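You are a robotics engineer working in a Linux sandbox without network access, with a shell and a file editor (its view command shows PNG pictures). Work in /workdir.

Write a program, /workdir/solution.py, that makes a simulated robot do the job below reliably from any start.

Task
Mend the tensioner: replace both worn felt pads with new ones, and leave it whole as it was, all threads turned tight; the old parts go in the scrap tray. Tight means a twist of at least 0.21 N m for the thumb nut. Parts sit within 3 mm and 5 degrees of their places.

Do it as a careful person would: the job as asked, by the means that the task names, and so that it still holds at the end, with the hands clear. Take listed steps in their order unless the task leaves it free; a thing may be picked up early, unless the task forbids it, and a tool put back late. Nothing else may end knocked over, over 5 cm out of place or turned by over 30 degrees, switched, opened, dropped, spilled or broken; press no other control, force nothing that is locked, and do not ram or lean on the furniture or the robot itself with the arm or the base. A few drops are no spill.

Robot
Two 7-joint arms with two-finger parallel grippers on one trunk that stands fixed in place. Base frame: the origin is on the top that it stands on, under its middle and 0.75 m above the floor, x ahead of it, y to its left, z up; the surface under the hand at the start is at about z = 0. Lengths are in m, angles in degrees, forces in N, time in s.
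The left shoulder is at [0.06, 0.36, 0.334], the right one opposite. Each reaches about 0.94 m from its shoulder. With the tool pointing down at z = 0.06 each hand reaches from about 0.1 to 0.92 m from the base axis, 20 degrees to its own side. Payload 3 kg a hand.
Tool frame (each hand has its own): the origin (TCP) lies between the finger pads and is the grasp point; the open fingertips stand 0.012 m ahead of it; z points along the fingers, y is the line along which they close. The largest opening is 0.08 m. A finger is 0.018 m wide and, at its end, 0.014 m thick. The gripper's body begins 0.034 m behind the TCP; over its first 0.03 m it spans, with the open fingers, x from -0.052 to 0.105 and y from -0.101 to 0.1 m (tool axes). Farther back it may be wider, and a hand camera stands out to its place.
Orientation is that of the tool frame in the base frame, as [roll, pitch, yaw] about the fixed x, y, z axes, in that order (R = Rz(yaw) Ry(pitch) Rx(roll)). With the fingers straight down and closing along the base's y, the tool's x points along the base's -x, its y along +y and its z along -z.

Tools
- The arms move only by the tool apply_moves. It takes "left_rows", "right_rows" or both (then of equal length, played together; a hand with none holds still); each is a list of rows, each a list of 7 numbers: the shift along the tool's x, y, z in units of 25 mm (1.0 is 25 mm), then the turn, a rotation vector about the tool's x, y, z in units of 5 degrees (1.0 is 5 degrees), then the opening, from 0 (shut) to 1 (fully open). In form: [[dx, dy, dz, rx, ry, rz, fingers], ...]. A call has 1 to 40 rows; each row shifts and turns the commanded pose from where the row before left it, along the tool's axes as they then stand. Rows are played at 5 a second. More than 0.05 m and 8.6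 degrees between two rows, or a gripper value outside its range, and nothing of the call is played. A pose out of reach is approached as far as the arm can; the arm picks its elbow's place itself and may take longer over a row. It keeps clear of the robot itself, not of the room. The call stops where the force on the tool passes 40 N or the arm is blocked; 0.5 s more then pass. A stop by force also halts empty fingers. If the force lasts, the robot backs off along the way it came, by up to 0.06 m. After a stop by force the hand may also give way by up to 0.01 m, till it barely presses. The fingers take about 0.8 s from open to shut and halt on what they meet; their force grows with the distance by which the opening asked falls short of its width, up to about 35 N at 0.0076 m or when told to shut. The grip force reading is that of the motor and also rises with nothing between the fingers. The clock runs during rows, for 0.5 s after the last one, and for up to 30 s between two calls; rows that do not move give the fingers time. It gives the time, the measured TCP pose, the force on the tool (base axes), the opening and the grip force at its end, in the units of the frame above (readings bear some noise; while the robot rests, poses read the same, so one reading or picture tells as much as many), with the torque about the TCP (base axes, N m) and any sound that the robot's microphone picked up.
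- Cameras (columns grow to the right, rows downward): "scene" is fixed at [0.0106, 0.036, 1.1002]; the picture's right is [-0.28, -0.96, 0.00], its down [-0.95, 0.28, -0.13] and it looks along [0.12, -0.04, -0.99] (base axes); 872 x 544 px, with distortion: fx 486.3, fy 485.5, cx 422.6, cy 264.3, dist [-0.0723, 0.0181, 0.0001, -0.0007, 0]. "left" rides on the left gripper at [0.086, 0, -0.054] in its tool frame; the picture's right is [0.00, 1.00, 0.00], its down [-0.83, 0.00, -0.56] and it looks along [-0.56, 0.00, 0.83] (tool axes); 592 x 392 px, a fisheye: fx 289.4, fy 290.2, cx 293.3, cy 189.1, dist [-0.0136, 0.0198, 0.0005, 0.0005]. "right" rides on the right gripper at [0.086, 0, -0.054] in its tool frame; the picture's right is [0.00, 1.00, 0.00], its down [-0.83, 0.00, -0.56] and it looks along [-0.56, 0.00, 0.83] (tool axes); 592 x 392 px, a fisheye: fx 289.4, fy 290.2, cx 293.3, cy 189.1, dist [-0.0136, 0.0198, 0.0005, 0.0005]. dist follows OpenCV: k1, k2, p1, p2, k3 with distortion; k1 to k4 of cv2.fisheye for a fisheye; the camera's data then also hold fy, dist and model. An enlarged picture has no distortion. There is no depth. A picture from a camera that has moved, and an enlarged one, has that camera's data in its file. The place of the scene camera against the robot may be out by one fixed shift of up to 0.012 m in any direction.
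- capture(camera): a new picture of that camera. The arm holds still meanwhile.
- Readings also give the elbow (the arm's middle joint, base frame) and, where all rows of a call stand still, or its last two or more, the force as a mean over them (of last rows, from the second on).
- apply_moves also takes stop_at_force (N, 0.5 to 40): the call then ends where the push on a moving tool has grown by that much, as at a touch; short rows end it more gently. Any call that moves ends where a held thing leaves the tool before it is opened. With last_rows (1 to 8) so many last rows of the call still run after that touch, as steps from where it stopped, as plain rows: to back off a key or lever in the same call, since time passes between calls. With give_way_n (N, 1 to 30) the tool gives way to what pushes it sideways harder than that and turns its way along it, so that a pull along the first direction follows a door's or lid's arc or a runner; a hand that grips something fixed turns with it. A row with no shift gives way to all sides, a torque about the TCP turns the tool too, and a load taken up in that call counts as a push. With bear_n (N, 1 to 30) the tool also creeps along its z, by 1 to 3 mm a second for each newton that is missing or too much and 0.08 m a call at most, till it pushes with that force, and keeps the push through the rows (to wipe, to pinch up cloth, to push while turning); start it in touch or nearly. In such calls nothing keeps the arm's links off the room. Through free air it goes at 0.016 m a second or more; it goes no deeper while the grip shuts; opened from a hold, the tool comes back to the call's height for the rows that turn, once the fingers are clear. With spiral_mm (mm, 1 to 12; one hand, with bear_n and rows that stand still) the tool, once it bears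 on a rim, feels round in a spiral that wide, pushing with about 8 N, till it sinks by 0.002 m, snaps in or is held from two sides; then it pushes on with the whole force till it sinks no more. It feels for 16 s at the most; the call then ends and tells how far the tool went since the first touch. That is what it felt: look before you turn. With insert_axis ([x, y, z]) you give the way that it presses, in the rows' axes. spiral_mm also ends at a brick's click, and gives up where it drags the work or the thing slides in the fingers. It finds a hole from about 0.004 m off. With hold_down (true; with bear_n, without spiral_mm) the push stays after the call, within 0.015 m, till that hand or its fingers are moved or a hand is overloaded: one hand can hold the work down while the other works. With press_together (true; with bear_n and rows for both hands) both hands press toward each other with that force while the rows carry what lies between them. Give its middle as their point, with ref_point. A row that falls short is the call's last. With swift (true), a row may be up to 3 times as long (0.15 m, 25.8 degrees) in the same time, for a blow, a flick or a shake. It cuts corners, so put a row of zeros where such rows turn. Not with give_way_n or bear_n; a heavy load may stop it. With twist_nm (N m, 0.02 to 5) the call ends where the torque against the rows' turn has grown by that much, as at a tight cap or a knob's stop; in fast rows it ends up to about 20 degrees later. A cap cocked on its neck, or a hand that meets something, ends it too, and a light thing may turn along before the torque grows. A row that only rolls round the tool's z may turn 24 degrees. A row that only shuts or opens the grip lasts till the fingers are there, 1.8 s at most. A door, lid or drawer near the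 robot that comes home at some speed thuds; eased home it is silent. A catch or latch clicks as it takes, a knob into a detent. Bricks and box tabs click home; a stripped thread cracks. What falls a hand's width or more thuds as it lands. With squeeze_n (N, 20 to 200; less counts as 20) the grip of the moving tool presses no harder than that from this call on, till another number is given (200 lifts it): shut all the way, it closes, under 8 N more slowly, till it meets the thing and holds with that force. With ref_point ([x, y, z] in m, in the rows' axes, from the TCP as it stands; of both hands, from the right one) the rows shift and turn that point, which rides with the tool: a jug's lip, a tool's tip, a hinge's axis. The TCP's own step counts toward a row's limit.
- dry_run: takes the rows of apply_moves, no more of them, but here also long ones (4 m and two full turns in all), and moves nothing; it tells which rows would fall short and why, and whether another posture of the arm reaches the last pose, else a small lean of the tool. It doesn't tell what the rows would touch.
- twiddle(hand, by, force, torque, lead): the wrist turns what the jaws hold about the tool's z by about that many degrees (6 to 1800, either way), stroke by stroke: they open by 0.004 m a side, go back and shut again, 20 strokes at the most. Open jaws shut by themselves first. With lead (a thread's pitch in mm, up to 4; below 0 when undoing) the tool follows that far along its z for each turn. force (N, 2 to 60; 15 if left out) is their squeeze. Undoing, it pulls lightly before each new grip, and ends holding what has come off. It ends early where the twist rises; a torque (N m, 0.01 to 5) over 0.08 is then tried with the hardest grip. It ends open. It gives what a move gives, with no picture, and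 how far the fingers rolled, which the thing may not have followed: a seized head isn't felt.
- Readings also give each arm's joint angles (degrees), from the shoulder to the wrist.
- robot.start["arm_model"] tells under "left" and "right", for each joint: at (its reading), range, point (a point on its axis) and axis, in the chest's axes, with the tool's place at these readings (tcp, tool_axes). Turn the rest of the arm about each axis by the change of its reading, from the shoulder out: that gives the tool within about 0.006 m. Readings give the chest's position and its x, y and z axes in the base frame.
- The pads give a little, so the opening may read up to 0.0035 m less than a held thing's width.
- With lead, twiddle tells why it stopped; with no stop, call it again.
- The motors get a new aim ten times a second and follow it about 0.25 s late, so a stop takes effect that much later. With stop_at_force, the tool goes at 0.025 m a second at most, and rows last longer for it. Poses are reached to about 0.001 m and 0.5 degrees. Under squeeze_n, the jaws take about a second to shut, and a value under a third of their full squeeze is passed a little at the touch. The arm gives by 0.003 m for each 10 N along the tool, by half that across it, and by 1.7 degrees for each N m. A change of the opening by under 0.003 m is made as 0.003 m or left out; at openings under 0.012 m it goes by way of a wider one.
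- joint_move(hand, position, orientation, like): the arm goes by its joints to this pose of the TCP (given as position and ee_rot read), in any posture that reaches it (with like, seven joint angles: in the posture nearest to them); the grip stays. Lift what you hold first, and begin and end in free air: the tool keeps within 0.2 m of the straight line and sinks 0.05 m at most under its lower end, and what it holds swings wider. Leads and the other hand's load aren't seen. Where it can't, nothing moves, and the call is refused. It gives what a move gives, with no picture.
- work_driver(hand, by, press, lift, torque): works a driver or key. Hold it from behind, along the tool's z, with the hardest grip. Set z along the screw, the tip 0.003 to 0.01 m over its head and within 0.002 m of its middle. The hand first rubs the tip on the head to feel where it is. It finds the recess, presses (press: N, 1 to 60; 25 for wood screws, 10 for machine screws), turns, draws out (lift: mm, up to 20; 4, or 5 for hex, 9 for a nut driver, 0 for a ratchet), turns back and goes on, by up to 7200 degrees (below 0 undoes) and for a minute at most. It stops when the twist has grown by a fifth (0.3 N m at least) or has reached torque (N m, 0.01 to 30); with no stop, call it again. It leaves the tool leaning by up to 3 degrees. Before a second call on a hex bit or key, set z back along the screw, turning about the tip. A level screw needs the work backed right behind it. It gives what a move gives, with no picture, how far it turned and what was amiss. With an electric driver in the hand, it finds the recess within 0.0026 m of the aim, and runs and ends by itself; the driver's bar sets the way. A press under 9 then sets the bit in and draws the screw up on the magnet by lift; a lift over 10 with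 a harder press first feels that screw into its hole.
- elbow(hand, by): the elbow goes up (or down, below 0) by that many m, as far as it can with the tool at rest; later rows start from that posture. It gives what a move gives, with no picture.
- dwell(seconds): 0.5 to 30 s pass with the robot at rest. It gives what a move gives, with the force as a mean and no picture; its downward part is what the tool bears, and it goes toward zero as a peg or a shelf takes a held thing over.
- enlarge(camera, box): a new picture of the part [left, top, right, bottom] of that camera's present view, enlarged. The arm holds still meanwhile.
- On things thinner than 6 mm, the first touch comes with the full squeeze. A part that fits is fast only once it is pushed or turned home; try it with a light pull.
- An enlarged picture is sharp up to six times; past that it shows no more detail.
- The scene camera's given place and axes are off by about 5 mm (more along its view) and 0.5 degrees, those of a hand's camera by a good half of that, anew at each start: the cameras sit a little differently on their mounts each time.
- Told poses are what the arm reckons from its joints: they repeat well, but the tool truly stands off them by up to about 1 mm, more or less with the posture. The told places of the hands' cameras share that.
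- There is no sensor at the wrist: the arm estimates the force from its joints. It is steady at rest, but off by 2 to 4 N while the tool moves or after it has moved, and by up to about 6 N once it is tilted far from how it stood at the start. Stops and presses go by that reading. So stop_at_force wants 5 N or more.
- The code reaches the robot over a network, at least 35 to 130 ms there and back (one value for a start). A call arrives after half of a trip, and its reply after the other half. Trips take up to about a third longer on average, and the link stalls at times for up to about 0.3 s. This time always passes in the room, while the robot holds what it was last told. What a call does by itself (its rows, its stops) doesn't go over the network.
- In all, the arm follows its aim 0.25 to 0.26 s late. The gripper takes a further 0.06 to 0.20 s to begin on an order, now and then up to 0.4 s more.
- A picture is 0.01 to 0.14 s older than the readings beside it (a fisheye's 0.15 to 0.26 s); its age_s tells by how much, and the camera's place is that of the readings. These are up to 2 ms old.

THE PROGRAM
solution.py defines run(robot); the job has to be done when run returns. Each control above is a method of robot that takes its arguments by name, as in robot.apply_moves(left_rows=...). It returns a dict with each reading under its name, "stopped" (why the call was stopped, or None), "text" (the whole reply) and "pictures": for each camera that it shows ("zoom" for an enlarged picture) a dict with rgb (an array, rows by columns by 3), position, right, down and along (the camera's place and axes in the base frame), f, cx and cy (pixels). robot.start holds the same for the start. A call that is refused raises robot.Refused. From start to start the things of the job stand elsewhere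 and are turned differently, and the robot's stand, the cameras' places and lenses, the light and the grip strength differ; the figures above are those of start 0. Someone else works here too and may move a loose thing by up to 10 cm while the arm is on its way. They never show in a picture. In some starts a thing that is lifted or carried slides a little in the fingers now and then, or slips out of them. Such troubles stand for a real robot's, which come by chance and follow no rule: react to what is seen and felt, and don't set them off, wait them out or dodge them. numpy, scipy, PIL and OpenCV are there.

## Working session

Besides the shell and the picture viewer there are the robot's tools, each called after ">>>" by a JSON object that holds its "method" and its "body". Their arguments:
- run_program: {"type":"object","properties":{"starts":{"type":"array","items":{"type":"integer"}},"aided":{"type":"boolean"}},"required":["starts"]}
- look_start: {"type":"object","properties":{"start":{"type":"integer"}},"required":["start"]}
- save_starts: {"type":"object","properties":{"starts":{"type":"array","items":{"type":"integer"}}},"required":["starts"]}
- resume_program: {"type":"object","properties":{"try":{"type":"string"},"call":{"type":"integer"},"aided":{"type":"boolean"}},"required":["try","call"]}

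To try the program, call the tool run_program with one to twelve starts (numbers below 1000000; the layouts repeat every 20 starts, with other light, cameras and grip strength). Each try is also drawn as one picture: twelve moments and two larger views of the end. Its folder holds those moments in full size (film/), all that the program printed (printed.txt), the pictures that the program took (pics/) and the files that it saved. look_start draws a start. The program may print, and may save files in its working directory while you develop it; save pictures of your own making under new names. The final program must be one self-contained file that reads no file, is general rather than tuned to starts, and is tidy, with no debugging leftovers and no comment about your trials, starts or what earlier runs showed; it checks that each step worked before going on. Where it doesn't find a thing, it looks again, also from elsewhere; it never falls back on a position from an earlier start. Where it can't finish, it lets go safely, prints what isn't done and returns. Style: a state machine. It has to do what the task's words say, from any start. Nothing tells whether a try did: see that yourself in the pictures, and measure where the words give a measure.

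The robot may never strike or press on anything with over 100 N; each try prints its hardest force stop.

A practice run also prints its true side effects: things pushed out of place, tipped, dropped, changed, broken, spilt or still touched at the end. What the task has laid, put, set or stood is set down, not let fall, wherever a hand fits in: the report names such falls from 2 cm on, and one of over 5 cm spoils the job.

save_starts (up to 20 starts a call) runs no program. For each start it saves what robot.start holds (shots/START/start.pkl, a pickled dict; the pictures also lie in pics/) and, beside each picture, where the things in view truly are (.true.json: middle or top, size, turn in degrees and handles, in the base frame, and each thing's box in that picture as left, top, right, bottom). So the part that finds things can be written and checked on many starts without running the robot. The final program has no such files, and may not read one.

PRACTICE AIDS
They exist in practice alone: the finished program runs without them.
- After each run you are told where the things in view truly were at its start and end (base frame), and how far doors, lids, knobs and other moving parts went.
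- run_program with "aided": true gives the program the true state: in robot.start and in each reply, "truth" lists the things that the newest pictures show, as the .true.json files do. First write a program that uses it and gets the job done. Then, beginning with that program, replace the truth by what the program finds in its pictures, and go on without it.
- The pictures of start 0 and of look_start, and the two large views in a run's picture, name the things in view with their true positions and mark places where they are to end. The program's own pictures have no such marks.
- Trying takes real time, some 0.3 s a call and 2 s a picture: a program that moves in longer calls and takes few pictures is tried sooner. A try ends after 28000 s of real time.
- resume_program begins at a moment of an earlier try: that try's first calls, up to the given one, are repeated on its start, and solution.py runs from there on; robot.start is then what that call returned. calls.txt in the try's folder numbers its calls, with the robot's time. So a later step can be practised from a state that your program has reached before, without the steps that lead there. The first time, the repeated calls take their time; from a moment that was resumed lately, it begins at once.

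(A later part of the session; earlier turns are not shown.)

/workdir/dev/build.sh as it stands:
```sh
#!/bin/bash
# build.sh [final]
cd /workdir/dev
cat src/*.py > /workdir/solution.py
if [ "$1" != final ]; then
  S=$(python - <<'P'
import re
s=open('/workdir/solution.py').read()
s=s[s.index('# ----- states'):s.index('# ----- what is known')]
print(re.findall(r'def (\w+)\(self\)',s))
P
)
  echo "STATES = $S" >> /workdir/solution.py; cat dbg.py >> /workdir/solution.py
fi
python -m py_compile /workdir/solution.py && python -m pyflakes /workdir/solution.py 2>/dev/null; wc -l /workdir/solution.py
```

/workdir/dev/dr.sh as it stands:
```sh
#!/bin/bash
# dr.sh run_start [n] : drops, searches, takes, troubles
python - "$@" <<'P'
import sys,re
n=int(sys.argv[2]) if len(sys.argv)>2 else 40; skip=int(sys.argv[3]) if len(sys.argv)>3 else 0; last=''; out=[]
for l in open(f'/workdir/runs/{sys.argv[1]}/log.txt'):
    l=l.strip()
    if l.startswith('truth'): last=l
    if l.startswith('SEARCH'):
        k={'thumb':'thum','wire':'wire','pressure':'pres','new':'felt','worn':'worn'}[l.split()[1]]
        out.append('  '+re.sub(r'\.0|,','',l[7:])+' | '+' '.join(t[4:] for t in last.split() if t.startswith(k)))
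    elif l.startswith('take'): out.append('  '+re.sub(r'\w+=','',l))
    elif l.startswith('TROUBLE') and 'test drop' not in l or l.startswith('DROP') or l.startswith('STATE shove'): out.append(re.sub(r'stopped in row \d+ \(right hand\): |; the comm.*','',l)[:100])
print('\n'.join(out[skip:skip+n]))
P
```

```bash
cd /workdir; cat dev/src/45_plan.py dev/src/40_bench.py
```

```text
# ---------------------------------------------------------------------------------------------
# Choosing grasps, places and ways
# ---------------------------------------------------------------------------------------------

TRAVEL = 0.12       # TCP height for carrying parts about
HIGH = 0.31         # TCP height from which the hand clears all on the bench
NEAR = 0.035        # the last of a descent goes by feel
LEAST_PITCH = -25


def plain_hold(kind):
    """The frame of a part in the tool frame when it is held squarely by its middle."""
    return Frame(kind.grip_height * UP, turn('x', 180))


def pinch(kind):
    """Felt is only pinched, since it binds on the studs when squeezed hard."""
    return kind.width - 0.0018


@dataclass(frozen=True)
class Grasp:
    """A way to take hold of a part: off its middle, askew to it, with the hand leant."""
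    along: float = 0.0
    skew: float = 0.0
    pitch: float = 0.0
    flip: float = 0.0
    depth: float = 0.0      # lower than on a part that lies flat
    play: float = 0.016     # between the open fingers and the part

    def offset(self, part, heading):
        """From the part's middle to the point between the fingers."""
        slope = np.radians(part.slope(part.bearing + self.flip))
        return self.along * (np.cos(slope) * direction(heading) + np.sin(slope) * UP)

    def stance(self, part):
        kind, bearing = part.kind, part.bearing + self.flip
        skew, pitch = np.radians([abs(self.skew), abs(self.pitch)])
        dip = FINGERTIP * (np.cos(pitch) - 1) + 0.009 * np.sin(pitch)
        rise = kind.grip_height - kind.middle[2] + dip - self.depth
        point = part.middle + self.offset(part, bearing) + rise * UP
        opening = kind.width / np.cos(skew) + 0.018 * np.tan(skew) + self.play
        return Stance(point, wrap(bearing + self.skew, natural_heading(point)), self.pitch, 0.0, opening)

    def hold(self, part):
        """The part's frame in the tool frame once the fingers have shut and squared it."""
        stance, bearing = self.stance(part), part.bearing + self.flip
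        shift = self.offset(part, bearing) - self.offset(part, stance.heading) * np.cos(np.radians(self.skew / 1.5))
        return stance.frame.inverse() @ Part.lying(part.kind, part.middle + shift, stance.heading,
                                                   part.slope(bearing)).pose

    def bites(self, kind):
        """Whether the fingers can close on both long sides of a part."""
        skew = np.radians(abs(self.skew))
        spread = (kind.width / 2 + 0.009 * np.sin(skew)) * np.tan(skew) + 0.009 * np.cos(skew)
        return kind is NUT or abs(self.along) + spread < kind.length / 2 + 0.001

    def awkwardness(self, part):
        set_down, at_last = righted(part.kind, part.slope(part.bearing + self.flip) - self.pitch)
        depth = abs(self.depth - (0 if part.is_level else 0.005))
        cocked = abs(np.sin(np.radians(self.flip)) * wrap(part.tilt, 0, 180))
        off_middle = 8 * abs(self.along) / part.kind.length
        return (off_middle + abs(self.skew) / 12 + abs(self.pitch) / 8 + self.flip / 400 + cocked / 4
                + depth / 0.002 + (0.016 - self.play) / 0.004 + abs(at_last) / 2 + abs(wrap(set_down - at_last)) / 7)


def righted(kind, lean):
    """The slope at which to set down a part that slopes by lean in an upright hand, and that at which it will rest.

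    The hand cannot lean far enough to right a nut that is upside down, but it can stand it on its rim.
    """
    aims = ((0, 62, 30), (90, 16, 50), (-90, 16, 50), (180, 25, 30)) if kind is NUT else ((0, 90, 30),)
    for aim, slack, most_pitch in aims:
        slope = wrap(lean + np.clip(wrap(aim - lean), LEAST_PITCH, most_pitch))
        if abs(wrap(slope - aim)) <= slack:
            return slope, aim
    return lean, 180


def grasps(part):
    """All ways to take a part that lies loose, the plainest first."""
    if part.kind is NUT:
        alongs, skews, flips = (0, 0.005, -0.005), [0], range(0, 360, 15)
        if 25 < part.tilt < 155:
            skews, flips = (0, 12, -12), (0, 180)
    else:
        alongs, skews = (0, 0.012, -0.012, 0.024, -0.024, 0.035, -0.035), (0, 15, -15, 30, -30, 45, -45)
        flips = (0, 180)
    depths, plays = ([0], [0.016]) if part.lies_on_mat else ((0.005, 0.002, 0, -0.002, -0.004), (0.016, 0.008))
    options = product(alongs, skews, (0, 10, -10, 19, -19, LEAST_PITCH, 30, 40), flips, depths, plays)
    biting = [grasp for grasp in starmap(Grasp, options) if grasp.bites(part.kind)]
    return sorted(biting, key=lambda grasp: grasp.awkwardness(part))


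def shoves(part, room):
    """For each free shift of a part, the strokes of the shut fingers that bring it about; the most helpful first."""
    body = part.pose.apply(skin(part.kind)) + 0.003 * UP
    openness = np.minimum(0.04, room.openness(0.005)) + np.minimum(0.15, room.openness(0.1))
    fixed, options, top = room.without_loose(), [], box_of(part).pose.p[2]
    heights = sorted({0.016, min(0.028, top + 0.006), top + 0.006})
    holds = [grasp.stance(part.shape) for grasp in grasps(part.shape)[:300:5]]
    margin = -0.003 if fixed.has(body, -0.003) else -0.01       # it may reach under the spool's flange
    for far, face, slant in product((0.07, 0.035), (0, 90, 180, 270), (0, 25, -25)):
        way = direction(part.bearing + face + slant)
        if all(fixed.has(body + near * way, margin) for near in np.arange(far, 0.015, -0.015)):
            gain = (openness[room.bench.cells(body + far * way)] - openness[room.bench.cells(body)]).mean()
            gain += min(0.1, np.mean([room.takes(hold.shifted(far * way)) for hold in holds]))
            if part.kind is NUT or face % 180 or not slant:     # a bar that is pushed by its end runs straight
                options.append((gain, pushes(part, far * way, face, heights)))
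            if part.kind.soft and part.is_level and far > 0.05:
                options.append((gain / 10, drags(part, far * way)))     # the fingers mostly slide over it
    return [strokes for _, strokes in sorted(options, key=lambda option: -option[0])]


def pushes(part, shift, face, heights):
    """Strokes, as (start, end), that push a part from behind, along its bearing turned by face.

    It is pushed with the fingers shut, or else with one of the open fingers.
    """
    box, ahead = box_of(part), direction(part.bearing + face)
    behind = part.middle - ahead * ((box.width if face % 180 else box.length) / 2 + 0.02)
    asides = (0, 0.03, -0.03) if part.kind is not NUT and face % 180 else (0, 0.008, -0.008)
    swings = (0, 90, 180, 270, 45, 135, 225, 315)
    for finger, pitch, z, aside, swing in product((0, 1, -1), (0, -20, 20, -10, 35), heights, asides, swings):
        heading = wrap(part.bearing + face + swing, natural_heading(behind))
        point = behind + aside * np.cross(UP, ahead) + finger * 0.047 * direction(heading + 90)
        start = Stance(point, heading, pitch, 0.0, abs(finger) * WIDE_OPEN).at_height(z)
        tips = start.frame.apply(finger_points(start.opening))
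        if not box.covers(tips[tips[:, 2] < box.pose.p[2]]).any():
            yield start, start.shifted(shift + 0.008 * ahead)


def drags(part, shift):
    """Strokes that slide felt by its top."""
    for pitch, along, swing in product((0, -20, 20), (0, 0.025, -0.025), range(-135, 136, 15)):
        point = part.pose.apply([along, 0, FINGERTIP + 0.002])
        start = Stance(point, natural_heading(point) + swing, pitch, 0.0, 0.0)
        yield start, start.shifted(shift)


def parking_places(kind, yaws, grasp, site, room, others):
    """Poses on the bare mat from which a part is easily taken again with a grasp.

    The best lie near the tensioner, but in the open and away from the other loose parts.
    """
    spots = lattice(np.arange(0.12, 0.6, 0.015), np.arange(-0.45, 0.4, 0.015), [kind.height])
    spots = spots[[0.34 < apart(spot, SHOULDER) < 0.68 for spot in spots]]
    cost = np.linalg.norm(spots - site.p, axis=1)
    for height, wish, weight in ((0.1, 0.17, 2.5), (0.005, 0.08, 1.5)):
        cost -= weight * np.minimum(wish, room.openness(height)[room.bench.cells(spots)])
    for part in others:
        wish = 0.16 if part.kind is NEW_PAD else 0.08
        cost += 2 * np.maximum(0, wish - np.linalg.norm(spots - part.pose.p, axis=1))
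    for elbow_room, spot, yaw in product((0.03, 0.01), spots[np.argsort(cost)], yaws):
        pose = Frame.level(*spot, yaw)
        again = grasp.stance(Part(kind, pose))
        nearby = (again.shifted(0.4 * elbow_room * direction(way)) for way in (0, 90, 180, 270))
        if (may_reach(again) and may_reach(hover_over(again))
                and room.has(pose.apply(footprint(kind, elbow_room)) + 0.001 * UP) and all(map(room.takes, nearby))):
            yield pose


def tray_places(tray, floors):
    """Poses in the tray for a pad, each with the height of what it will rest on; the plainest first.

    The tray may stand too near the shoulder for an upright hand, so the pad may also be tipped.
    """
    def awkwardness(option):
        floor, _, across, along, roll, pitch, _ = option
        return floor, abs(roll) + 1.6 * abs(pitch) - 400 * abs(across) + 200 * abs(along)

    options = product(floors, (0, 90), (0.023, -0.023, 0.012, -0.012, 0), (0, 0.012, -0.012),
                      (0, 8, -8, 14, -14, 20, -20), (0, 10, -10, 20, -20, 30), (0, 180))
    for floor, yaw, across, along, roll, pitch, flip in sorted(options, key=awkwardness):
        pose = tray.facing(-90) @ Frame.level(0, 0, 0, yaw) @ Frame.level(along, across, 0, flip)
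        yield pose @ Frame(np.zeros(3), turn('xy', [roll, -pitch])), floor


def low_ways(here, goal, hub):
    """Ways to a stance: straight, round a corner, or by way of the tensioner, which is the hub.

    The hand rather does not turn over the tensioner, where whatever slips out would hit an edge.
    """
    inner, outer = sorted((here.p, goal.p), key=lambda point: apart(point, hub))
    corners = [np.array([a[0], b[1], max(TRAVEL, min(a[2], b[2]))]) for a, b in ((inner, outer), (outer, inner))]
    if apart(inner, hub) < 0.06 < apart(outer, hub):
        yield [replace(here, p=outer), replace(goal, p=outer), goal]
    yield [goal]
    for via in (*corners, hub):
        yield [replace(here, p=via), replace(goal, p=via), goal]
        yield [Stance(via, goal.heading, opening=goal.opening), goal]
        yield [Stance(via, here.heading, opening=goal.opening), goal]


def high_ways(here, goal, hub):
    """Ways up and over everything on the bench."""
    up, over = here.at_height(max(HIGH, here.p[2])), goal.at_height(max(HIGH, goal.p[2]))
    yield [up, over, goal]
    yield [up, Stance(hub, -90, opening=goal.opening).at_height(HIGH), over, goal]


def lookouts(spot, heading):
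    """Stances with a heading from which the hand's camera sees a spot, the best first."""
    for aside, z in ((0, 0.15), (0, 0.22), (0.06, 0.15), (0.06, 0.22), (0.11, 0.22), (0.11, HIGH)):
        for way in range(0, 360, 60 if aside else 360):
            shift = (0.03 + 0.3 * aside) * direction(heading) + aside * direction(way)
            yield Stance(np.array([*spot[:2], z]) + shift, heading)


def hover_over(goal):
    """Where the hand waits above a stance: straight up at first, then back along its lean."""
    near, axis = goal.raised(NEAR), goal.frame.R[:, 2]
    return near.shifted(axis * max(0.0, TRAVEL - near.p[2]) / axis[2])


# ---------------------------------------------------------------------------------------------
# Room on the bench
# ---------------------------------------------------------------------------------------------

TALL = 0.28
PALM_CLEARANCE, FINGER_CLEARANCE = 0.006, 0.001
NO_LOAD = np.zeros((0, 3))
PALM = np.vstack([lattice(np.linspace(-0.027, 0.027, 5), np.linspace(-0.102, 0.102, 19), [-0.035]),
                  lattice([-0.034, 0.034], np.linspace(-0.104, 0.104, 9), [-0.06, -0.1]),
                  lattice(np.linspace(0.07, 0.105, 4), np.linspace(-0.03, 0.03, 5), [-0.041]),
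                  lattice([0.05, 0.12], [-0.03, 0, 0.03], [-0.075]),
                  lattice([-0.04, -0.052], [-0.02, 0, 0.02], [-0.044, -0.062, -0.082]),
                  *[arc(0, -back, 0.065, 0, 360, 12)[0] for back in (0.12, 0.17, 0.22, 0.29)]])


def finger_points(opening):
    """Points on the skin of the fingers, in the tool frame."""
    tip = lattice([-0.009, 0, 0.009], opening / 2 + np.array([0, 0.007, 0.014]), [FINGERTIP])
    link = lattice([-0.01, 0.01], [opening / 2], [0]) + np.array([[[0, 0.02, -0.008]], [[0, 0.032, -0.02]]])
    finger = np.vstack([tip, *link])
    return np.vstack([finger, finger * [1, -1, 1]])


def footprint(kind, grown=0.0):
    """Points over the bottom of a rectangle round a part, in the part's frame."""
    xs, ys = (np.linspace(-half, half, int(half / 0.005) + 2)
              for half in (kind.length / 2 + grown, kind.width / 2 + grown))
    return lattice(xs, ys, [-kind.height])


def skin(kind):
    """Points over a part's surface, in its own frame."""
    if kind is NUT:
        rings = (0, 0.015), (NUT.boss - NUT.height, 0.015), (-NUT.height, 0.008)
        return np.vstack([arc(0, z, radius, 0, 360, 16)[0] for z, radius in rings])
    return np.vstack([footprint(kind), footprint(kind) + kind.height * UP])


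@dataclass(frozen=True, eq=False)
class Box:
    """Something that stands on the bench, given by the middle of its top and its extent; a disc if it has no width."""
    pose: Frame
    length: float
    width: float = 0.0
    loose: bool = False

    def covers(self, points, margin=0.0):
        local = np.abs(self.pose.inverse().apply(points))
        if not self.width:
            return np.hypot(local[..., 0], local[..., 1]) < self.length / 2 + margin
        return (local[..., 0] < self.length / 2 + margin) & (local[..., 1] < self.width / 2 + margin)


CAMERA_POST = Box(Frame.level(0, 0, TALL), 0.08)
LEFT_COLUMN = Box(Frame.level(0.02, 0.36, TALL), 0.22, 0.13)
LEFT_FOOT = [Box(Frame.level(-0.015, 0.36, 0.02), 0.15, 0.185), Box(Frame.level(0.06, 0.36, 0.02, 45), 0.125, 0.125)]


def box_of(part):
    frame = Frame.level(*part.middle[:2], 0, part.bearing)
    points = (frame.inverse() @ part.pose).apply(skin(part.kind))
    return Box(frame.at_height(points[:, 2].max()), *2 * np.abs(points[:, :2]).max(0), loose=True)


def boxes_at(pose, sizes):
    return [Box((pose @ Frame.level(x, y, 0)).at_height(top), *extent) for x, y, top, *extent in sizes]


def tensioner_boxes(site, stack=MENDED_STACK, with_nuts=(True, True)):
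    """Base, its tabs, spool and pin, pedestal, the parts of the stack, and the studs or their nuts."""
    sizes = [(0, 0.0485, BASE_TOP, 0.140, 0.177), (0, 0, 0.008, 0.186, 0.030),
             (0.003, 0.094, 0.056, 0.068), (0.003, 0.094, 0.062, 0.010), (0, 0, PEDESTAL_TOP, 0.090, 0.030)]
    for kind in stack:
        sizes.append((0, 0, sizes[-1][2] + kind.height, kind.length, kind.width))
    for x, with_nut in zip((STUD_OFFSET, -STUD_OFFSET), with_nuts):
        sizes.append((x, 0, NUT_TOP + 0.004, NUT.width) if with_nut else (x, 0, STUD_TOP, 0.008))
    return boxes_at(site, sizes)


def tray_boxes(tray):
    """Floor and walls."""
    x, y = (TRAY.length - TRAY_WALL) / 2, (TRAY.width - TRAY_WALL) / 2
    return boxes_at(tray, [(0, 0, TRAY_FLOOR, TRAY.length, TRAY.width),
                           *[(side * x, 0, TRAY.height, TRAY_WALL, TRAY.width) for side in (-1, 1)],
                           *[(0, side * y, TRAY.height, TRAY.length, TRAY_WALL) for side in (-1, 1)]])


class Bench:
    """How tall things on the bench can be at most: space through which the mat was seen is free."""
    CELL = 0.005

    def __init__(self):
        self.grid = ground_grid(0.0, self.CELL)
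        self.heights = np.full(self.grid.shape[:2], TALL, np.float32)

    def add(self, view):
        bare = bare_mat(view)
        for z in (0.0, 0.02, 0.04, 0.055, 0.07, 0.09, 0.11, 0.14, 0.18, 0.23):
            pixels, told = plan_pixels(view, self.grid + z * UP)
            free = cv2.erode(told * cv2.remap(bare, np.float32(pixels), None, cv2.INTER_NEAREST), np.ones((3, 3)))
            self.heights[(free > 0) & (self.heights > z)] = z

    def clear(self, box):
        """Forget a low thing that has been taken away."""
        self.heights[box.covers(self.grid, 0.02) & (self.heights < 0.06)] = 0

    def lies_open(self, kind, pose):
        """Whether there is room round a part, as there is not round a picture of one."""
        rim = footprint(kind, 0.018)
        rim = rim[~Box(Frame.level(0, 0, 0), kind.length, kind.width).covers(rim, 0.012)]
        return np.mean(self.heights[self.cells(pose.apply(rim))] < 0.06) > 0.5

    def cells(self, points):
        index = np.rint((points[..., :2] - self.grid[0, 0, :2]) / self.CELL).astype(int)
        return tuple(np.moveaxis(np.clip(index, 0, np.array(self.heights.shape) - 1), -1, 0))


class Room:
    """The free space over a bench on which these boxes stand; ignored ones are about to be moved."""

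    def __init__(self, bench, boxes, ignored=()):
        self.bench, self.boxes, self.clearance = bench, boxes, PALM_CLEARANCE
        heights = bench.heights.copy()
        for box in [*boxes, *ignored]:
            heights[box.covers(bench.grid, 0.018)] = 0
        by_robot = LEFT_COLUMN.covers(bench.grid, 0.07) | CAMERA_POST.covers(bench.grid, 0.05)
        heights[by_robot | (bench.grid[..., 0] < -0.02)] = 0    # the arm keeps clear of the robot by itself
        for box in (*LEFT_FOOT, LEFT_COLUMN, CAMERA_POST):
            heights[box.covers(bench.grid)] = box.pose.p[2]
        heights = cv2.morphologyEx(heights, cv2.MORPH_OPEN, np.ones((3, 3)))
        self.heights = cv2.dilate(heights, np.ones((3, 3)))

    def without_loose(self):
        room = copy(self)
        room.boxes = [box for box in self.boxes if not box.loose]
        return room

    def snug(self):
        """The same with hardly any safety margin, for where the hand goes by feel."""
        room = copy(self)
        room.heights, room.clearance = cv2.erode(self.heights, np.ones((5, 5))), 0.002
        return room

    def has(self, points, margin=0.004):
        if (points[:, 2] < self.heights[self.bench.cells(points)]).any():
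            return False
        for box in self.boxes:
            low = points[points[:, 2] < box.pose.p[2]]
            if len(low) and box.covers(low, margin).any():
                return False
        return True

    def takes(self, stance, load=NO_LOAD, opening=None):
        """Whether the hand fits in here, together with the points of its load."""
        tool, fingers = stance.frame, finger_points(stance.opening if opening is None else opening)
        return (self.has(tool.apply(PALM) - self.clearance * UP)
                and self.has(tool.apply(fingers) - FINGER_CLEARANCE * UP, 0.002)
                and self.has(tool.apply(load) + 0.004 * UP))

    def is_solid(self, points):
        """Which points lie within a box or something tall."""
        solid = self.heights[self.bench.cells(points)] > 0.1
        for box in self.boxes:
            solid |= box.covers(points) & (points[..., 2] < box.pose.p[2] - 0.001)
        return solid

    def gaps_under(self, points):
        """How far points lie over the mat or the top of a box; below 0 if they are a little sunk into it."""
        gaps = points[..., 2]
        for box in self.boxes:
            over, margin = points[..., 2] - box.pose.p[2], -0.004
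            if box.loose:       # it may have been knocked aside
                over = np.abs(over)
            elif box.length < 0.012:    # a part may hang on a stud at any height
                over, margin = np.maximum(0, over), 0.003
            gaps = np.where(box.covers(points, margin) & (over > -0.01), np.minimum(gaps, over), gaps)
        return gaps

    def openness(self, height):
        """For each cell, the distance to the nearest thing that is taller than this."""
        free = self.heights < height
        for box in self.boxes:
            free &= ~box.covers(self.bench.grid) | (box.pose.p[2] < height)
        return cv2.distanceTransform(np.uint8(free), cv2.DIST_L2, 5) * self.bench.CELL
```

```bash
cd /workdir; ls; ls tries 2>/dev/null | tail -15; cat dev/dq.sh; cat dev/t_sh4.py; cat dev/dbg.py | head -120
```

```text
__pycache__
dev
pics
runs
shots
solution.py
start0
#!/bin/bash
# dq.sh run_start [n] [skip] : like dr.sh but compact, repeats merged
/workdir/dev/dr.sh $1 9999 | grep -v "take .* tilt 0 Grasp(0.0\|take .* tilt 0 Grasp(0, 0, 0, 0" | sed -E 's/\[([0-9]+) [0-9 ]*\] sure/#\1/; s/ held None.*//; s/STATE //; s/TROUBLE /T /; s/ \| .*\[28[6-8],[-0-9]*,(33|43|52|60)\][^ ]*$//' | awk '{k=$0; gsub(/[0-9]+/,"",k); if (k==p) n++; else {if (n) print "   x" n+1; n=0; print}; p=k} END {if (n) print "   x" n+1}' | cut -c1-120 | tail -n +$((${3:-0}+1)) | head -${2:-30}
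exec(open('/workdir/dev/t_sh2.py').read().rsplit("if __name__",1)[0])
S=load('/workdir/runs/070_start817'); b=Bench(); b.heights=S['heights']
site=Frame.level(.287,.08,.064,-90)
for x in (.378,.414):
  part=Part(PLATE,Frame.level(x,-.023,.008,177))
  room=Room(b,tensioner_boxes(site,[NEW_PAD]*2,(0,0)),[box_of(part)]); tight=room.snug()
  print(x,sum(1 for x in grasps(part) if may_reach(s:=x.stance(part)) and tight.takes(s) and tight.takes(s,opening=.036)))
  for options in shoves(part,tight):
    L=list(options); 
    G=[(s,e) for s,e in L if tight.takes(e) and tight.takes(s) and may_reach(s) and may_reach(e)]
    print('  ',((L[0][1].p-L[0][0].p)[:2]*1000).round(),len(L),len(G),G and (G[0][0].angles.round(),G[0][0].opening,(G[0][0].p*1000).round()))
im=np.uint8(np.clip(room.heights/.28*255,0,255)); im=cv2.applyColorMap(im,cv2.COLORMAP_JET)
for p in ((.378,-.023),(.287,.08),(.381,.077),(.556,.031)): im[b.cells(np.array([*p,0.]))]=255
cv2.imwrite('/tmp/h.png',cv2.resize(im,None,fx=3,fy=3,interpolation=cv2.INTER_NEAREST))
for x in np.arange(.42,.56,.01): print('%.2f'%x,'%.3f %.3f'%(room.heights[b.cells(np.array([x,-.023,0]))],tight.heights[b.cells(np.array([x,-.023,0]))]),end='; ')


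# ======================= development only =======================
import os as _os, time as _time, pickle as _pickle, traceback as _tb
_LOG = open('log.txt', 'w')
def _log(*a): print(*a, file=_LOG, flush=True)
def _f(fr): return '(%s|%s)' % (' '.join('%.1f' % v for v in fr.p * 1000), ' '.join('%.1f' % v for v in Rotation.from_matrix(fr.R).as_euler('xyz', degrees=True)))
class _Proxy:
    def __init__(s, r): s.r = r; s.start = r.start; s.Refused = r.Refused; s.n = 0; s.t = 0; s.dry = 0; s.truth = None; s.pic = 0
    def __getattr__(s, name):
        def call(**kw):
            s.n += 1
            if s.n > 3500: raise RuntimeError('too many calls')
            out = getattr(s.r, name)(**kw)
            if name == 'dry_run':
                s.dry += 1; m = out.get('right hand would fall short')
            elif name == 'capture':
                s.truth = out.get('truth'); s.pic = s.n
                if s.truth: _log('   truth', s.n, ' '.join('%s%s/%s/%s' % (t['name'].split()[0][:4], [round(v * 1000) for v in t.get('centre', t.get('top'))], t['yaw'], t.get('tilt', 0)) for t in s.truth if t['name'] not in ('leaflet', 'stock carton')).replace(', ', ','))
            else:
                s.t = out['t']
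                extra = [l for l in out['text'].split('\n') if not l.startswith(('left', 'right', 'chest', 't:', 'head', 'stopped', 'stops so'))]
                _log('   %d t%.1f' % (s.n, s.t), {k: (len(v) if k.endswith('rows') else v) for k, v in kw.items() if k in ('right_rows', 'stop_at_force', 'bear_n', 'twist_nm')}, [round(v * 1000, 1) for v in out['right_position']], out['right_ee_rot'], 'F', out['right_contact_force'], 'Mz', out['right_moment'][2], 'op', out['right_opening'], out['right_finger_force'], 'J', [round(a) for a in out['right_joint angles']], (out['stopped'] or '')[30:90], extra or '')
            return out
        return call
_P = None
_hitch = Arm.hitch
def hitch(self, path):
    m = _hitch(self, path)
    if m: _log('   dry', _P.n, (path[-1].p * 1000).round().tolist(), path[-1].angles.round().tolist(), 'via', len(path), 'of', len(list(steps(self.stance, path, 0.08, 30))), m[m.index('('):][:110].replace('the arm would ', ''))
    return m
Arm.hitch = hitch
_look = Job.look
def look(self):
    v = _look(self); v.n = _P.pic; v.tool = self.arm.frame
    return v
Job.look = look
_support = support
_SEEN = []
def support(view, kind, pose, uprights=()):
    s = _support(view, kind, pose, uprights)
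    c = top_colours(view, kind, pose); r, _, b = np.median(c / c[:, 1:2], axis=0); g = c[:, 1]
    _log('  see', view.n, kind.name, _f(pose), 'sup %.2f r%.2f b%.2f g%.0f groove%.2f' % (s, r, b, np.median(g), g[6:15].min() / min(np.median(g[:6]), np.median(g[15:]))))
    _SEEN.append(dict(n=view.n, kind=kind.name, w=kind.width, p=pose.p, R=pose.R, up=list(uprights), s=s, state=_P.state, tool=(view.tool.p, view.tool.R), truth=_P.truth if view.n == _P.pic else None))
    return s
_check = Job.measure_hold
def measure_hold(self):
    r = _check(self); _log('  hold', r, self.held.name, _f(plain_hold(self.held).inverse() @ self.hold)); return r
Job.measure_hold = measure_hold
_srun = Search.run
def _search_run(self):
    pose, sure = _srun(self); part = Part(self.kind, pose)
    _log('  SEARCH', self.kind.name, [v.n for v in self.views], 'sure %.2f' % sure, (pose.apply([0, 0, -self.kind.height / 2]) * 1000).round().tolist(), 'tilt %.0f bearing %.0f' % (part.tilt, part.bearing))
    _SEARCHES.append(dict(ns=[v.n for v in self.views], kind=self.kind.name, p=pose.p, R=pose.R, sure=sure, spot=self.cells[len(self.cells) // 2, len(self.cells) // 2, 0], boxes=[(b.pose.p, b.pose.R, b.length, b.width) for b in _ROOM[0].boxes], heights=_ROOM[0].heights.astype(np.float16), truth=_P.truth))
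    return pose, sure
Search.run = _search_run
_SEARCHES, _ROOM = [], [None]
_sinit = Search.__init__
def _search_init(self, views, kind, spot, room):
    _ROOM[0] = room; _sinit(self, views, kind, spot, room)
Search.__init__ = _search_init
_take = Job.take
def take(self, part, grasp):
    _log('  take', part.kind.name, 'tilt %.0f' % part.tilt, grasp); return _take(self, part, grasp)
Job.take = take
def print(*a, _p=print, **k):
    if k.get('file') or not str(a[0]).startswith('Trouble'): _p(*a, **k)
def _wrap_state(name):
    f = getattr(Job, name)
    def g(self):
        _P.state = name; c0 = _time.process_time()
        _log('STATE', name, 'call', _P.n, 't%.0f' % _P.t, 'held', self.held and self.held.name, [k.name.split()[0] for k in self.stack], self.nuts, self.half_turns, 'loose', [(p.kind.name, (p.pose.p[:2] * 1000).round().tolist()) for p in self.loose], 'dry', _P.dry, 'cpu%.0f' % c0)
        if name == 'decide':
            _pickle.dump({k: v for k, v in self.__dict__.items() if k in ('mount', 'mat')} | dict(searches=_SEARCHES, seen=_SEEN, heights=self.bench.heights), open('state.pkl', 'wb'))
        try: return f(self)
        except (Trouble, self.robot.Refused) as e:
            _log('TROUBLE', name, _P.n, str(e)[:200]); raise
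    g.__name__ = name
    setattr(Job, name, g)
for _n in STATES: _wrap_state(_n)
def run(robot):
    global _P
    _P = _Proxy(robot); _P.state = ''
    job = _P.job = Job(_P)
    try: job.run()
    except Exception:
        _log(_tb.format_exc()); print(_tb.format_exc()[-400:])
    _pickle.dump(dict(mount=job.mount, mat=job.mat, searches=_SEARCHES, seen=_SEEN, heights=job.bench.heights), open('state.pkl', 'wb'))
    _log('END t%.0f calls %d dry %d' % (_P.t, _P.n, _P.dry))
```

```bash
cd /workdir; ls runs | tail -12; ls runs/070_start817 | head -20; dev/build.sh; python dev/t_sh4.py; dev/dq.sh 070_start817 60 20
```

```text
067_start1038
067_start1039
068_start1033
069_start1033
070_start1033
070_start812
070_start813
070_start814
070_start815
070_start816
070_start817
070_start818
calls.txt
film
film.png
log.txt
pics
printed.txt
solution.py
state.pkl
2211 /workdir/solution.py
0.378 0
   [ 26. -73.] 700 0 []
   [-17. -39.] 700 0 []
   [ -4. -78.] 700 0 []
   [ -2. -43.] 700 0 []
   [-33. -70.] 700 0 []
   [ 13. -40.] 700 0 []
   [43. -2.] 660 12 (array([-93.,   0.,   0.]), 0.0, array([311., -27.,  14.]))
0.414 0
   [ -4. -78.] 700 0 []
   [-33. -70.] 700 0 []
   [-17. -39.] 700 0 []
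   [ -2. -43.] 700 0 []
   [ 13. -40.] 700 0 []
   [-43.   2.] 660 0 []
0.42 0.000 0.000; 0.43 0.000 0.000; 0.44 0.000 0.000; 0.45 0.000 0.000; 0.46 0.000 0.000; 0.47 0.000 0.000; 0.48 0.140 0.000; 0.49 0.180 0.140; 0.50 0.180 0.140; 0.51 0.280 0.140; 0.52 0.280 0.140; 0.53 0.280 0.180; 0.54 0.280 0.280; 0.55 0.280 0.280; 0.56 0.280 0.280;    x2
shove call 628 t833
   x2
  pressure plate #1560 0.29 [-54 11 53] tilt 49 bearing 63 | [414,-24,4]/177.0/0
  pressure plate #1578 0.39 [-132 -4 19] tilt 79 bearing 179 | [414,-24,4]/177.0/0
  pressure plate #2295 0.35 [10 -45 30] tilt 84 bearing 178 | [414,-24,4]/177.0/0
  pressure plate #2311 0.33 [-106 44 43] tilt 119 bearing 127 | [414,-24,4]/177.0/0
  take pressure plate tilt 2 Grasp(0, 0, 19, 0, 0.005, 0.016)
T fetch 2670 the fingers did not shut on the pressure plate
  pressure plate #2680 0.32 [-230 78 21] tilt 33 bearing -9 | [414,-24,4]/177.0/0
   x2
T search 2716 the pressure plate is not near where it was
```

View /workdir/runs/070_start817/film.png

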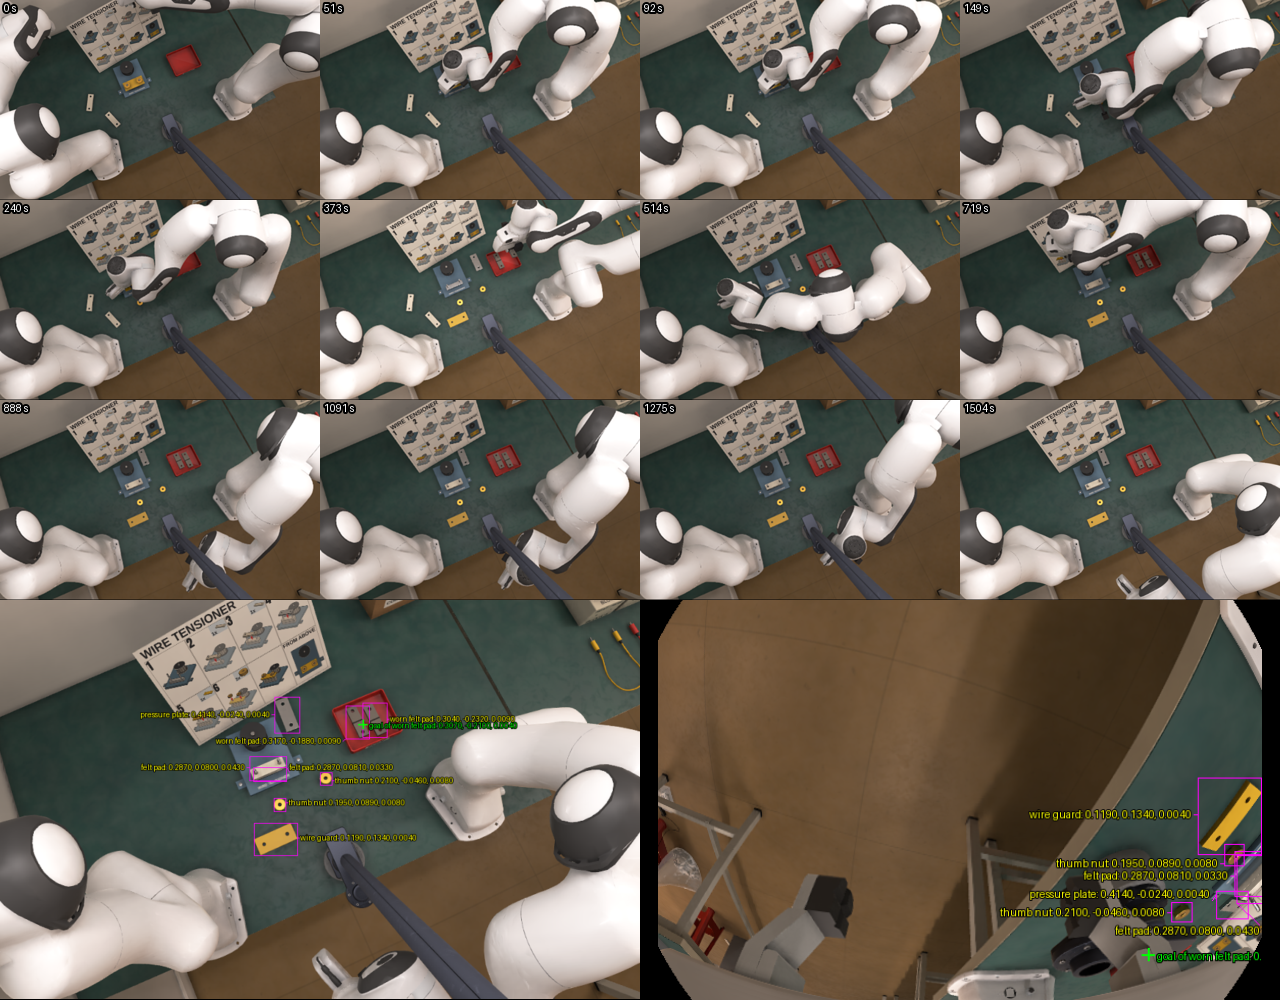

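```bash
cd /workdir; dev/dq.sh 070_start817 22; grep -n "STATE" runs/070_start817/log.txt | cut -c1-200 | head -50
```

```text
  take new pad tilt 0 Grasp(-0.012, -15, 10, 0, 0, 0.016)
  pressure plate #340 0.74 [377 -22 4] tilt 1 bearing 177 | [378,-22,4]/177.0/0
shove call 356 t570
  pressure plate #366 0.71 [413 -24 5] tilt 177 bearing -2 | [414,-24,4]/177.0/0
shove call 382 t614
T clear_the_way 382 the hand cannot get at the pressure plate
shove call 391 t633
  pressure plate #395 0.51 [539 -181 51] tilt 90 bearing 6 | [414,-24,4]/177.0/0
  take pressure plate tilt 47 Grasp(0.035, 15, -25, 0, 0.005, 0.016)
T fetch 417 the fingers met something over the pressure plate
  pressure plate #426 0.37 [558 -175 50] tilt 91 bearing -169 | [414,-24,4]/177.0/0
T search 442 the pressure plate is not near where it was
shove call 447 t712
  pressure plate #451 0.69 [415 -24 4] tilt 177 bearing 177 | [414,-24,4]/177.0/0
   x2
shove call 487 t759
T clear_the_way 487 the hand cannot get at the pressure plate
shove call 492 t772
   x2
  pressure plate #500 0.40 [-68 2 43] tilt 114 bearing 167 | [414,-24,4]/177.0/0
   x2
shove call 628 t833
1:STATE make_room call 0 t0 held None ['worn', 'worn', 'pressure', 'wire'] ['to undo', 'to undo'] [13, 13] loose [] dry 0 cpu0
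5:STATE survey call 3 t9 held None ['worn', 'worn', 'pressure', 'wire'] ['to undo', 'to undo'] [13, 13] loose [] dry 0 cpu0
18:STATE measure call 9 t16 held None ['worn', 'worn', 'pressure', 'wire'] ['to undo', 'to undo'] [13, 13] loose [] dry 0 cpu1
49:STATE decide call 21 t31 held None ['worn', 'worn', 'pressure', 'wire'] ['to undo', 'to undo'] [13, 13] loose [('new pad', [169.0, 251.0]), ('new pad', [298.0, 328.0]), ('new pad', [500.0, -145.0])
50:STATE undo_nut call 21 t31 held None ['worn', 'worn', 'pressure', 'wire'] ['to undo', 'to undo'] [13, 13] loose [('new pad', [169.0, 251.0]), ('new pad', [298.0, 328.0]), ('new pad', [500.0, -145.0
86:STATE set_aside call 57 t134 held thumb nut ['worn', 'worn', 'pressure', 'wire'] ['off', 'to undo'] [-1, 13] loose [('new pad', [169.0, 251.0]), ('new pad', [298.0, 328.0]), ('new pad', [500.0, -14
99:STATE decide call 67 t150 held None ['worn', 'worn', 'pressure', 'wire'] ['off', 'to undo'] [-1, 13] loose [('thumb nut', [194.0, 90.0]), ('new pad', [169.0, 251.0]), ('new pad', [298.0, 328.0]), (
100:STATE undo_nut call 67 t150 held None ['worn', 'worn', 'pressure', 'wire'] ['off', 'to undo'] [-1, 13] loose [('thumb nut', [194.0, 90.0]), ('new pad', [169.0, 251.0]), ('new pad', [298.0, 328.0])
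136:STATE set_aside call 103 t245 held thumb nut ['worn', 'worn', 'pressure', 'wire'] ['off', 'off'] [-1, -1] loose [('thumb nut', [194.0, 90.0]), ('new pad', [169.0, 251.0]), ('new pad', [298.0, 328.
149:STATE decide call 113 t262 held None ['worn', 'worn', 'pressure', 'wire'] ['off', 'off'] [-1, -1] loose [('thumb nut', [210.0, -46.0]), ('thumb nut', [194.0, 90.0]), ('new pad', [169.0, 251.0]), (
150:STATE lift_off call 113 t262 held None ['worn', 'worn', 'pressure', 'wire'] ['off', 'off'] [-1, -1] loose [('thumb nut', [210.0, -46.0]), ('thumb nut', [194.0, 90.0]), ('new pad', [169.0, 251.0]),
161:STATE decide call 122 t277 held wire guard ['worn', 'worn', 'pressure'] ['off', 'off'] [-1, -1] loose [('thumb nut', [210.0, -46.0]), ('thumb nut', [194.0, 90.0]), ('new pad', [169.0, 251.0]), ('n
162:STATE set_aside call 122 t277 held wire guard ['worn', 'worn', 'pressure'] ['off', 'off'] [-1, -1] loose [('thumb nut', [210.0, -46.0]), ('thumb nut', [194.0, 90.0]), ('new pad', [169.0, 251.0]), 
176:STATE decide call 133 t290 held None ['worn', 'worn', 'pressure'] ['off', 'off'] [-1, -1] loose [('wire guard', [119.0, 134.0]), ('thumb nut', [210.0, -46.0]), ('thumb nut', [194.0, 90.0]), ('new 
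177:STATE lift_off call 133 t290 held None ['worn', 'worn', 'pressure'] ['off', 'off'] [-1, -1] loose [('wire guard', [119.0, 134.0]), ('thumb nut', [210.0, -46.0]), ('thumb nut', [194.0, 90.0]), ('ne
189:STATE decide call 143 t304 held pressure plate ['worn', 'worn'] ['off', 'off'] [-1, -1] loose [('wire guard', [119.0, 134.0]), ('thumb nut', [210.0, -46.0]), ('thumb nut', [194.0, 90.0]), ('new pa
190:STATE set_aside call 143 t304 held pressure plate ['worn', 'worn'] ['off', 'off'] [-1, -1] loose [('wire guard', [119.0, 134.0]), ('thumb nut', [210.0, -46.0]), ('thumb nut', [194.0, 90.0]), ('new
203:STATE decide call 153 t318 held None ['worn', 'worn'] ['off', 'off'] [-1, -1] loose [('pressure plate', [359.0, -75.0]), ('wire guard', [119.0, 134.0]), ('thumb nut', [210.0, -46.0]), ('thumb nut'
204:STATE lift_off call 153 t318 held None ['worn', 'worn'] ['off', 'off'] [-1, -1] loose [('pressure plate', [359.0, -75.0]), ('wire guard', [119.0, 134.0]), ('thumb nut', [210.0, -46.0]), ('thumb nu
217:STATE decide call 164 t333 held worn pad ['worn'] ['off', 'off'] [-1, -1] loose [('pressure plate', [359.0, -75.0]), ('wire guard', [119.0, 134.0]), ('thumb nut', [210.0, -46.0]), ('thumb nut', [1
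218:STATE discard call 164 t333 held worn pad ['worn'] ['off', 'off'] [-1, -1] loose [('pressure plate', [359.0, -75.0]), ('wire guard', [119.0, 134.0]), ('thumb nut', [210.0, -46.0]), ('thumb nut', [
236:STATE decide call 174 t349 held None ['worn'] ['off', 'off'] [-1, -1] loose [('pressure plate', [359.0, -75.0]), ('wire guard', [119.0, 134.0]), ('thumb nut', [210.0, -46.0]), ('thumb nut', [194.0
237:STATE lift_off call 174 t349 held None ['worn'] ['off', 'off'] [-1, -1] loose [('pressure plate', [359.0, -75.0]), ('wire guard', [119.0, 134.0]), ('thumb nut', [210.0, -46.0]), ('thumb nut', [194
251:STATE decide call 186 t369 held worn pad [] ['off', 'off'] [-1, -1] loose [('pressure plate', [359.0, -75.0]), ('wire guard', [119.0, 134.0]), ('thumb nut', [210.0, -46.0]), ('thumb nut', [194.0, 
252:STATE discard call 186 t369 held worn pad [] ['off', 'off'] [-1, -1] loose [('pressure plate', [359.0, -75.0]), ('wire guard', [119.0, 134.0]), ('thumb nut', [210.0, -46.0]), ('thumb nut', [194.0,
270:STATE decide call 196 t383 held None [] ['off', 'off'] [-1, -1] loose [('pressure plate', [359.0, -75.0]), ('wire guard', [119.0, 134.0]), ('thumb nut', [210.0, -46.0]), ('thumb nut', [194.0, 90.0
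271:STATE fetch call 196 t383 held None [] ['off', 'off'] [-1, -1] loose [('pressure plate', [359.0, -75.0]), ('wire guard', [119.0, 134.0]), ('thumb nut', [210.0, -46.0]), ('thumb nut', [194.0, 90.0]
301:STATE decide call 223 t410 held new pad [] ['off', 'off'] [-1, -1] loose [('pressure plate', [359.0, -75.0]), ('wire guard', [119.0, 134.0]), ('thumb nut', [210.0, -46.0]), ('thumb nut', [194.0, 9
302:STATE set_aside call 223 t410 held new pad [] ['off', 'off'] [-1, -1] loose [('pressure plate', [359.0, -75.0]), ('wire guard', [119.0, 134.0]), ('thumb nut', [210.0, -46.0]), ('thumb nut', [194.0
315:STATE decide call 233 t425 held None [] ['off', 'off'] [-1, -1] loose [('new pad', [195.0, 194.0]), ('pressure plate', [359.0, -75.0]), ('wire guard', [119.0, 134.0]), ('thumb nut', [210.0, -46.0]
316:STATE fetch call 233 t425 held None [] ['off', 'off'] [-1, -1] loose [('new pad', [195.0, 194.0]), ('pressure plate', [359.0, -75.0]), ('wire guard', [119.0, 134.0]), ('thumb nut', [210.0, -46.0])
334:STATE decide call 248 t441 held new pad [] ['off', 'off'] [-1, -1] loose [('pressure plate', [359.0, -75.0]), ('wire guard', [119.0, 134.0]), ('thumb nut', [210.0, -46.0]), ('thumb nut', [194.0, 9
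335:STATE fit_part call 248 t441 held new pad [] ['off', 'off'] [-1, -1] loose [('pressure plate', [359.0, -75.0]), ('wire guard', [119.0, 134.0]), ('thumb nut', [210.0, -46.0]), ('thumb nut', [194.0,
353:STATE decide call 263 t463 held None ['new'] ['off', 'off'] [-1, -1] loose [('pressure plate', [359.0, -75.0]), ('wire guard', [119.0, 134.0]), ('thumb nut', [210.0, -46.0]), ('thumb nut', [194.0,
354:STATE fetch call 263 t463 held None ['new'] ['off', 'off'] [-1, -1] loose [('pressure plate', [359.0, -75.0]), ('wire guard', [119.0, 134.0]), ('thumb nut', [210.0, -46.0]), ('thumb nut', [194.0, 
380:STATE decide call 286 t487 held new pad ['new'] ['off', 'off'] [-1, -1] loose [('pressure plate', [359.0, -75.0]), ('wire guard', [119.0, 134.0]), ('thumb nut', [210.0, -46.0]), ('thumb nut', [194
381:STATE set_aside call 286 t487 held new pad ['new'] ['off', 'off'] [-1, -1] loose [('pressure plate', [359.0, -75.0]), ('wire guard', [119.0, 134.0]), ('thumb nut', [210.0, -46.0]), ('thumb nut', [
394:STATE decide call 296 t502 held None ['new'] ['off', 'off'] [-1, -1] loose [('new pad', [285.0, 255.0]), ('pressure plate', [359.0, -75.0]), ('wire guard', [119.0, 134.0]), ('thumb nut', [210.0, -
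395:STATE fetch call 296 t502 held None ['new'] ['off', 'off'] [-1, -1] loose [('new pad', [285.0, 255.0]), ('pressure plate', [359.0, -75.0]), ('wire guard', [119.0, 134.0]), ('thumb nut', [210.0, -4
413:STATE decide call 311 t519 held new pad ['new'] ['off', 'off'] [-1, -1] loose [('pressure plate', [359.0, -75.0]), ('wire guard', [119.0, 134.0]), ('thumb nut', [210.0, -46.0]), ('thumb nut', [194
414:STATE fit_part call 311 t519 held new pad ['new'] ['off', 'off'] [-1, -1] loose [('pressure plate', [359.0, -75.0]), ('wire guard', [119.0, 134.0]), ('thumb nut', [210.0, -46.0]), ('thumb nut', [1
434:STATE decide call 328 t545 held None ['new', 'new'] ['off', 'off'] [-1, -1] loose [('pressure plate', [359.0, -75.0]), ('wire guard', [119.0, 134.0]), ('thumb nut', [210.0, -46.0]), ('thumb nut', 
435:STATE fetch call 328 t545 held None ['new', 'new'] ['off', 'off'] [-1, -1] loose [('pressure plate', [359.0, -75.0]), ('wire guard', [119.0, 134.0]), ('thumb nut', [210.0, -46.0]), ('thumb nut', [
445:STATE decide call 336 t553 held None ['new', 'new'] ['off', 'off'] [-1, -1] loose [('wire guard', [119.0, 134.0]), ('thumb nut', [210.0, -46.0]), ('thumb nut', [194.0, 90.0]), ('new pad', [500.0, 
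446:STATE search call 336 t553 held None ['new', 'new'] ['off', 'off'] [-1, -1] loose [('wire guard', [119.0, 134.0]), ('thumb nut', [210.0, -46.0]), ('thumb nut', [194.0, 90.0]), ('new pad', [500.0, 
464:STATE decide call 356 t570 held None ['new', 'new'] ['off', 'off'] [-1, -1] loose [('pressure plate', [377.0, -22.0]), ('wire guard', [119.0, 134.0]), ('thumb nut', [210.0, -46.0]), ('thumb nut', 
465:STATE fetch call 356 t570 held None ['new', 'new'] ['off', 'off'] [-1, -1] loose [('pressure plate', [377.0, -22.0]), ('wire guard', [119.0, 134.0]), ('thumb nut', [210.0, -46.0]), ('thumb nut', [
466:STATE shove call 356 t570 held None ['new', 'new'] ['off', 'off'] [-1, -1] loose [('pressure plate', [377.0, -22.0]), ('wire guard', [119.0, 134.0]), ('thumb nut', [210.0, -46.0]), ('thumb nut', [
472:STATE search call 362 t595 held None ['new', 'new'] ['off', 'off'] [-1, -1] loose [('wire guard', [119.0, 134.0]), ('thumb nut', [210.0, -46.0]), ('thumb nut', [194.0, 90.0]), ('new pad', [500.0, 
490:STATE decide call 382 t614 held None ['new', 'new'] ['off', 'off'] [-1, -1] loose [('pressure plate', [413.0, -24.0]), ('wire guard', [119.0, 134.0]), ('thumb nut', [210.0, -46.0]), ('thumb nut', 
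```

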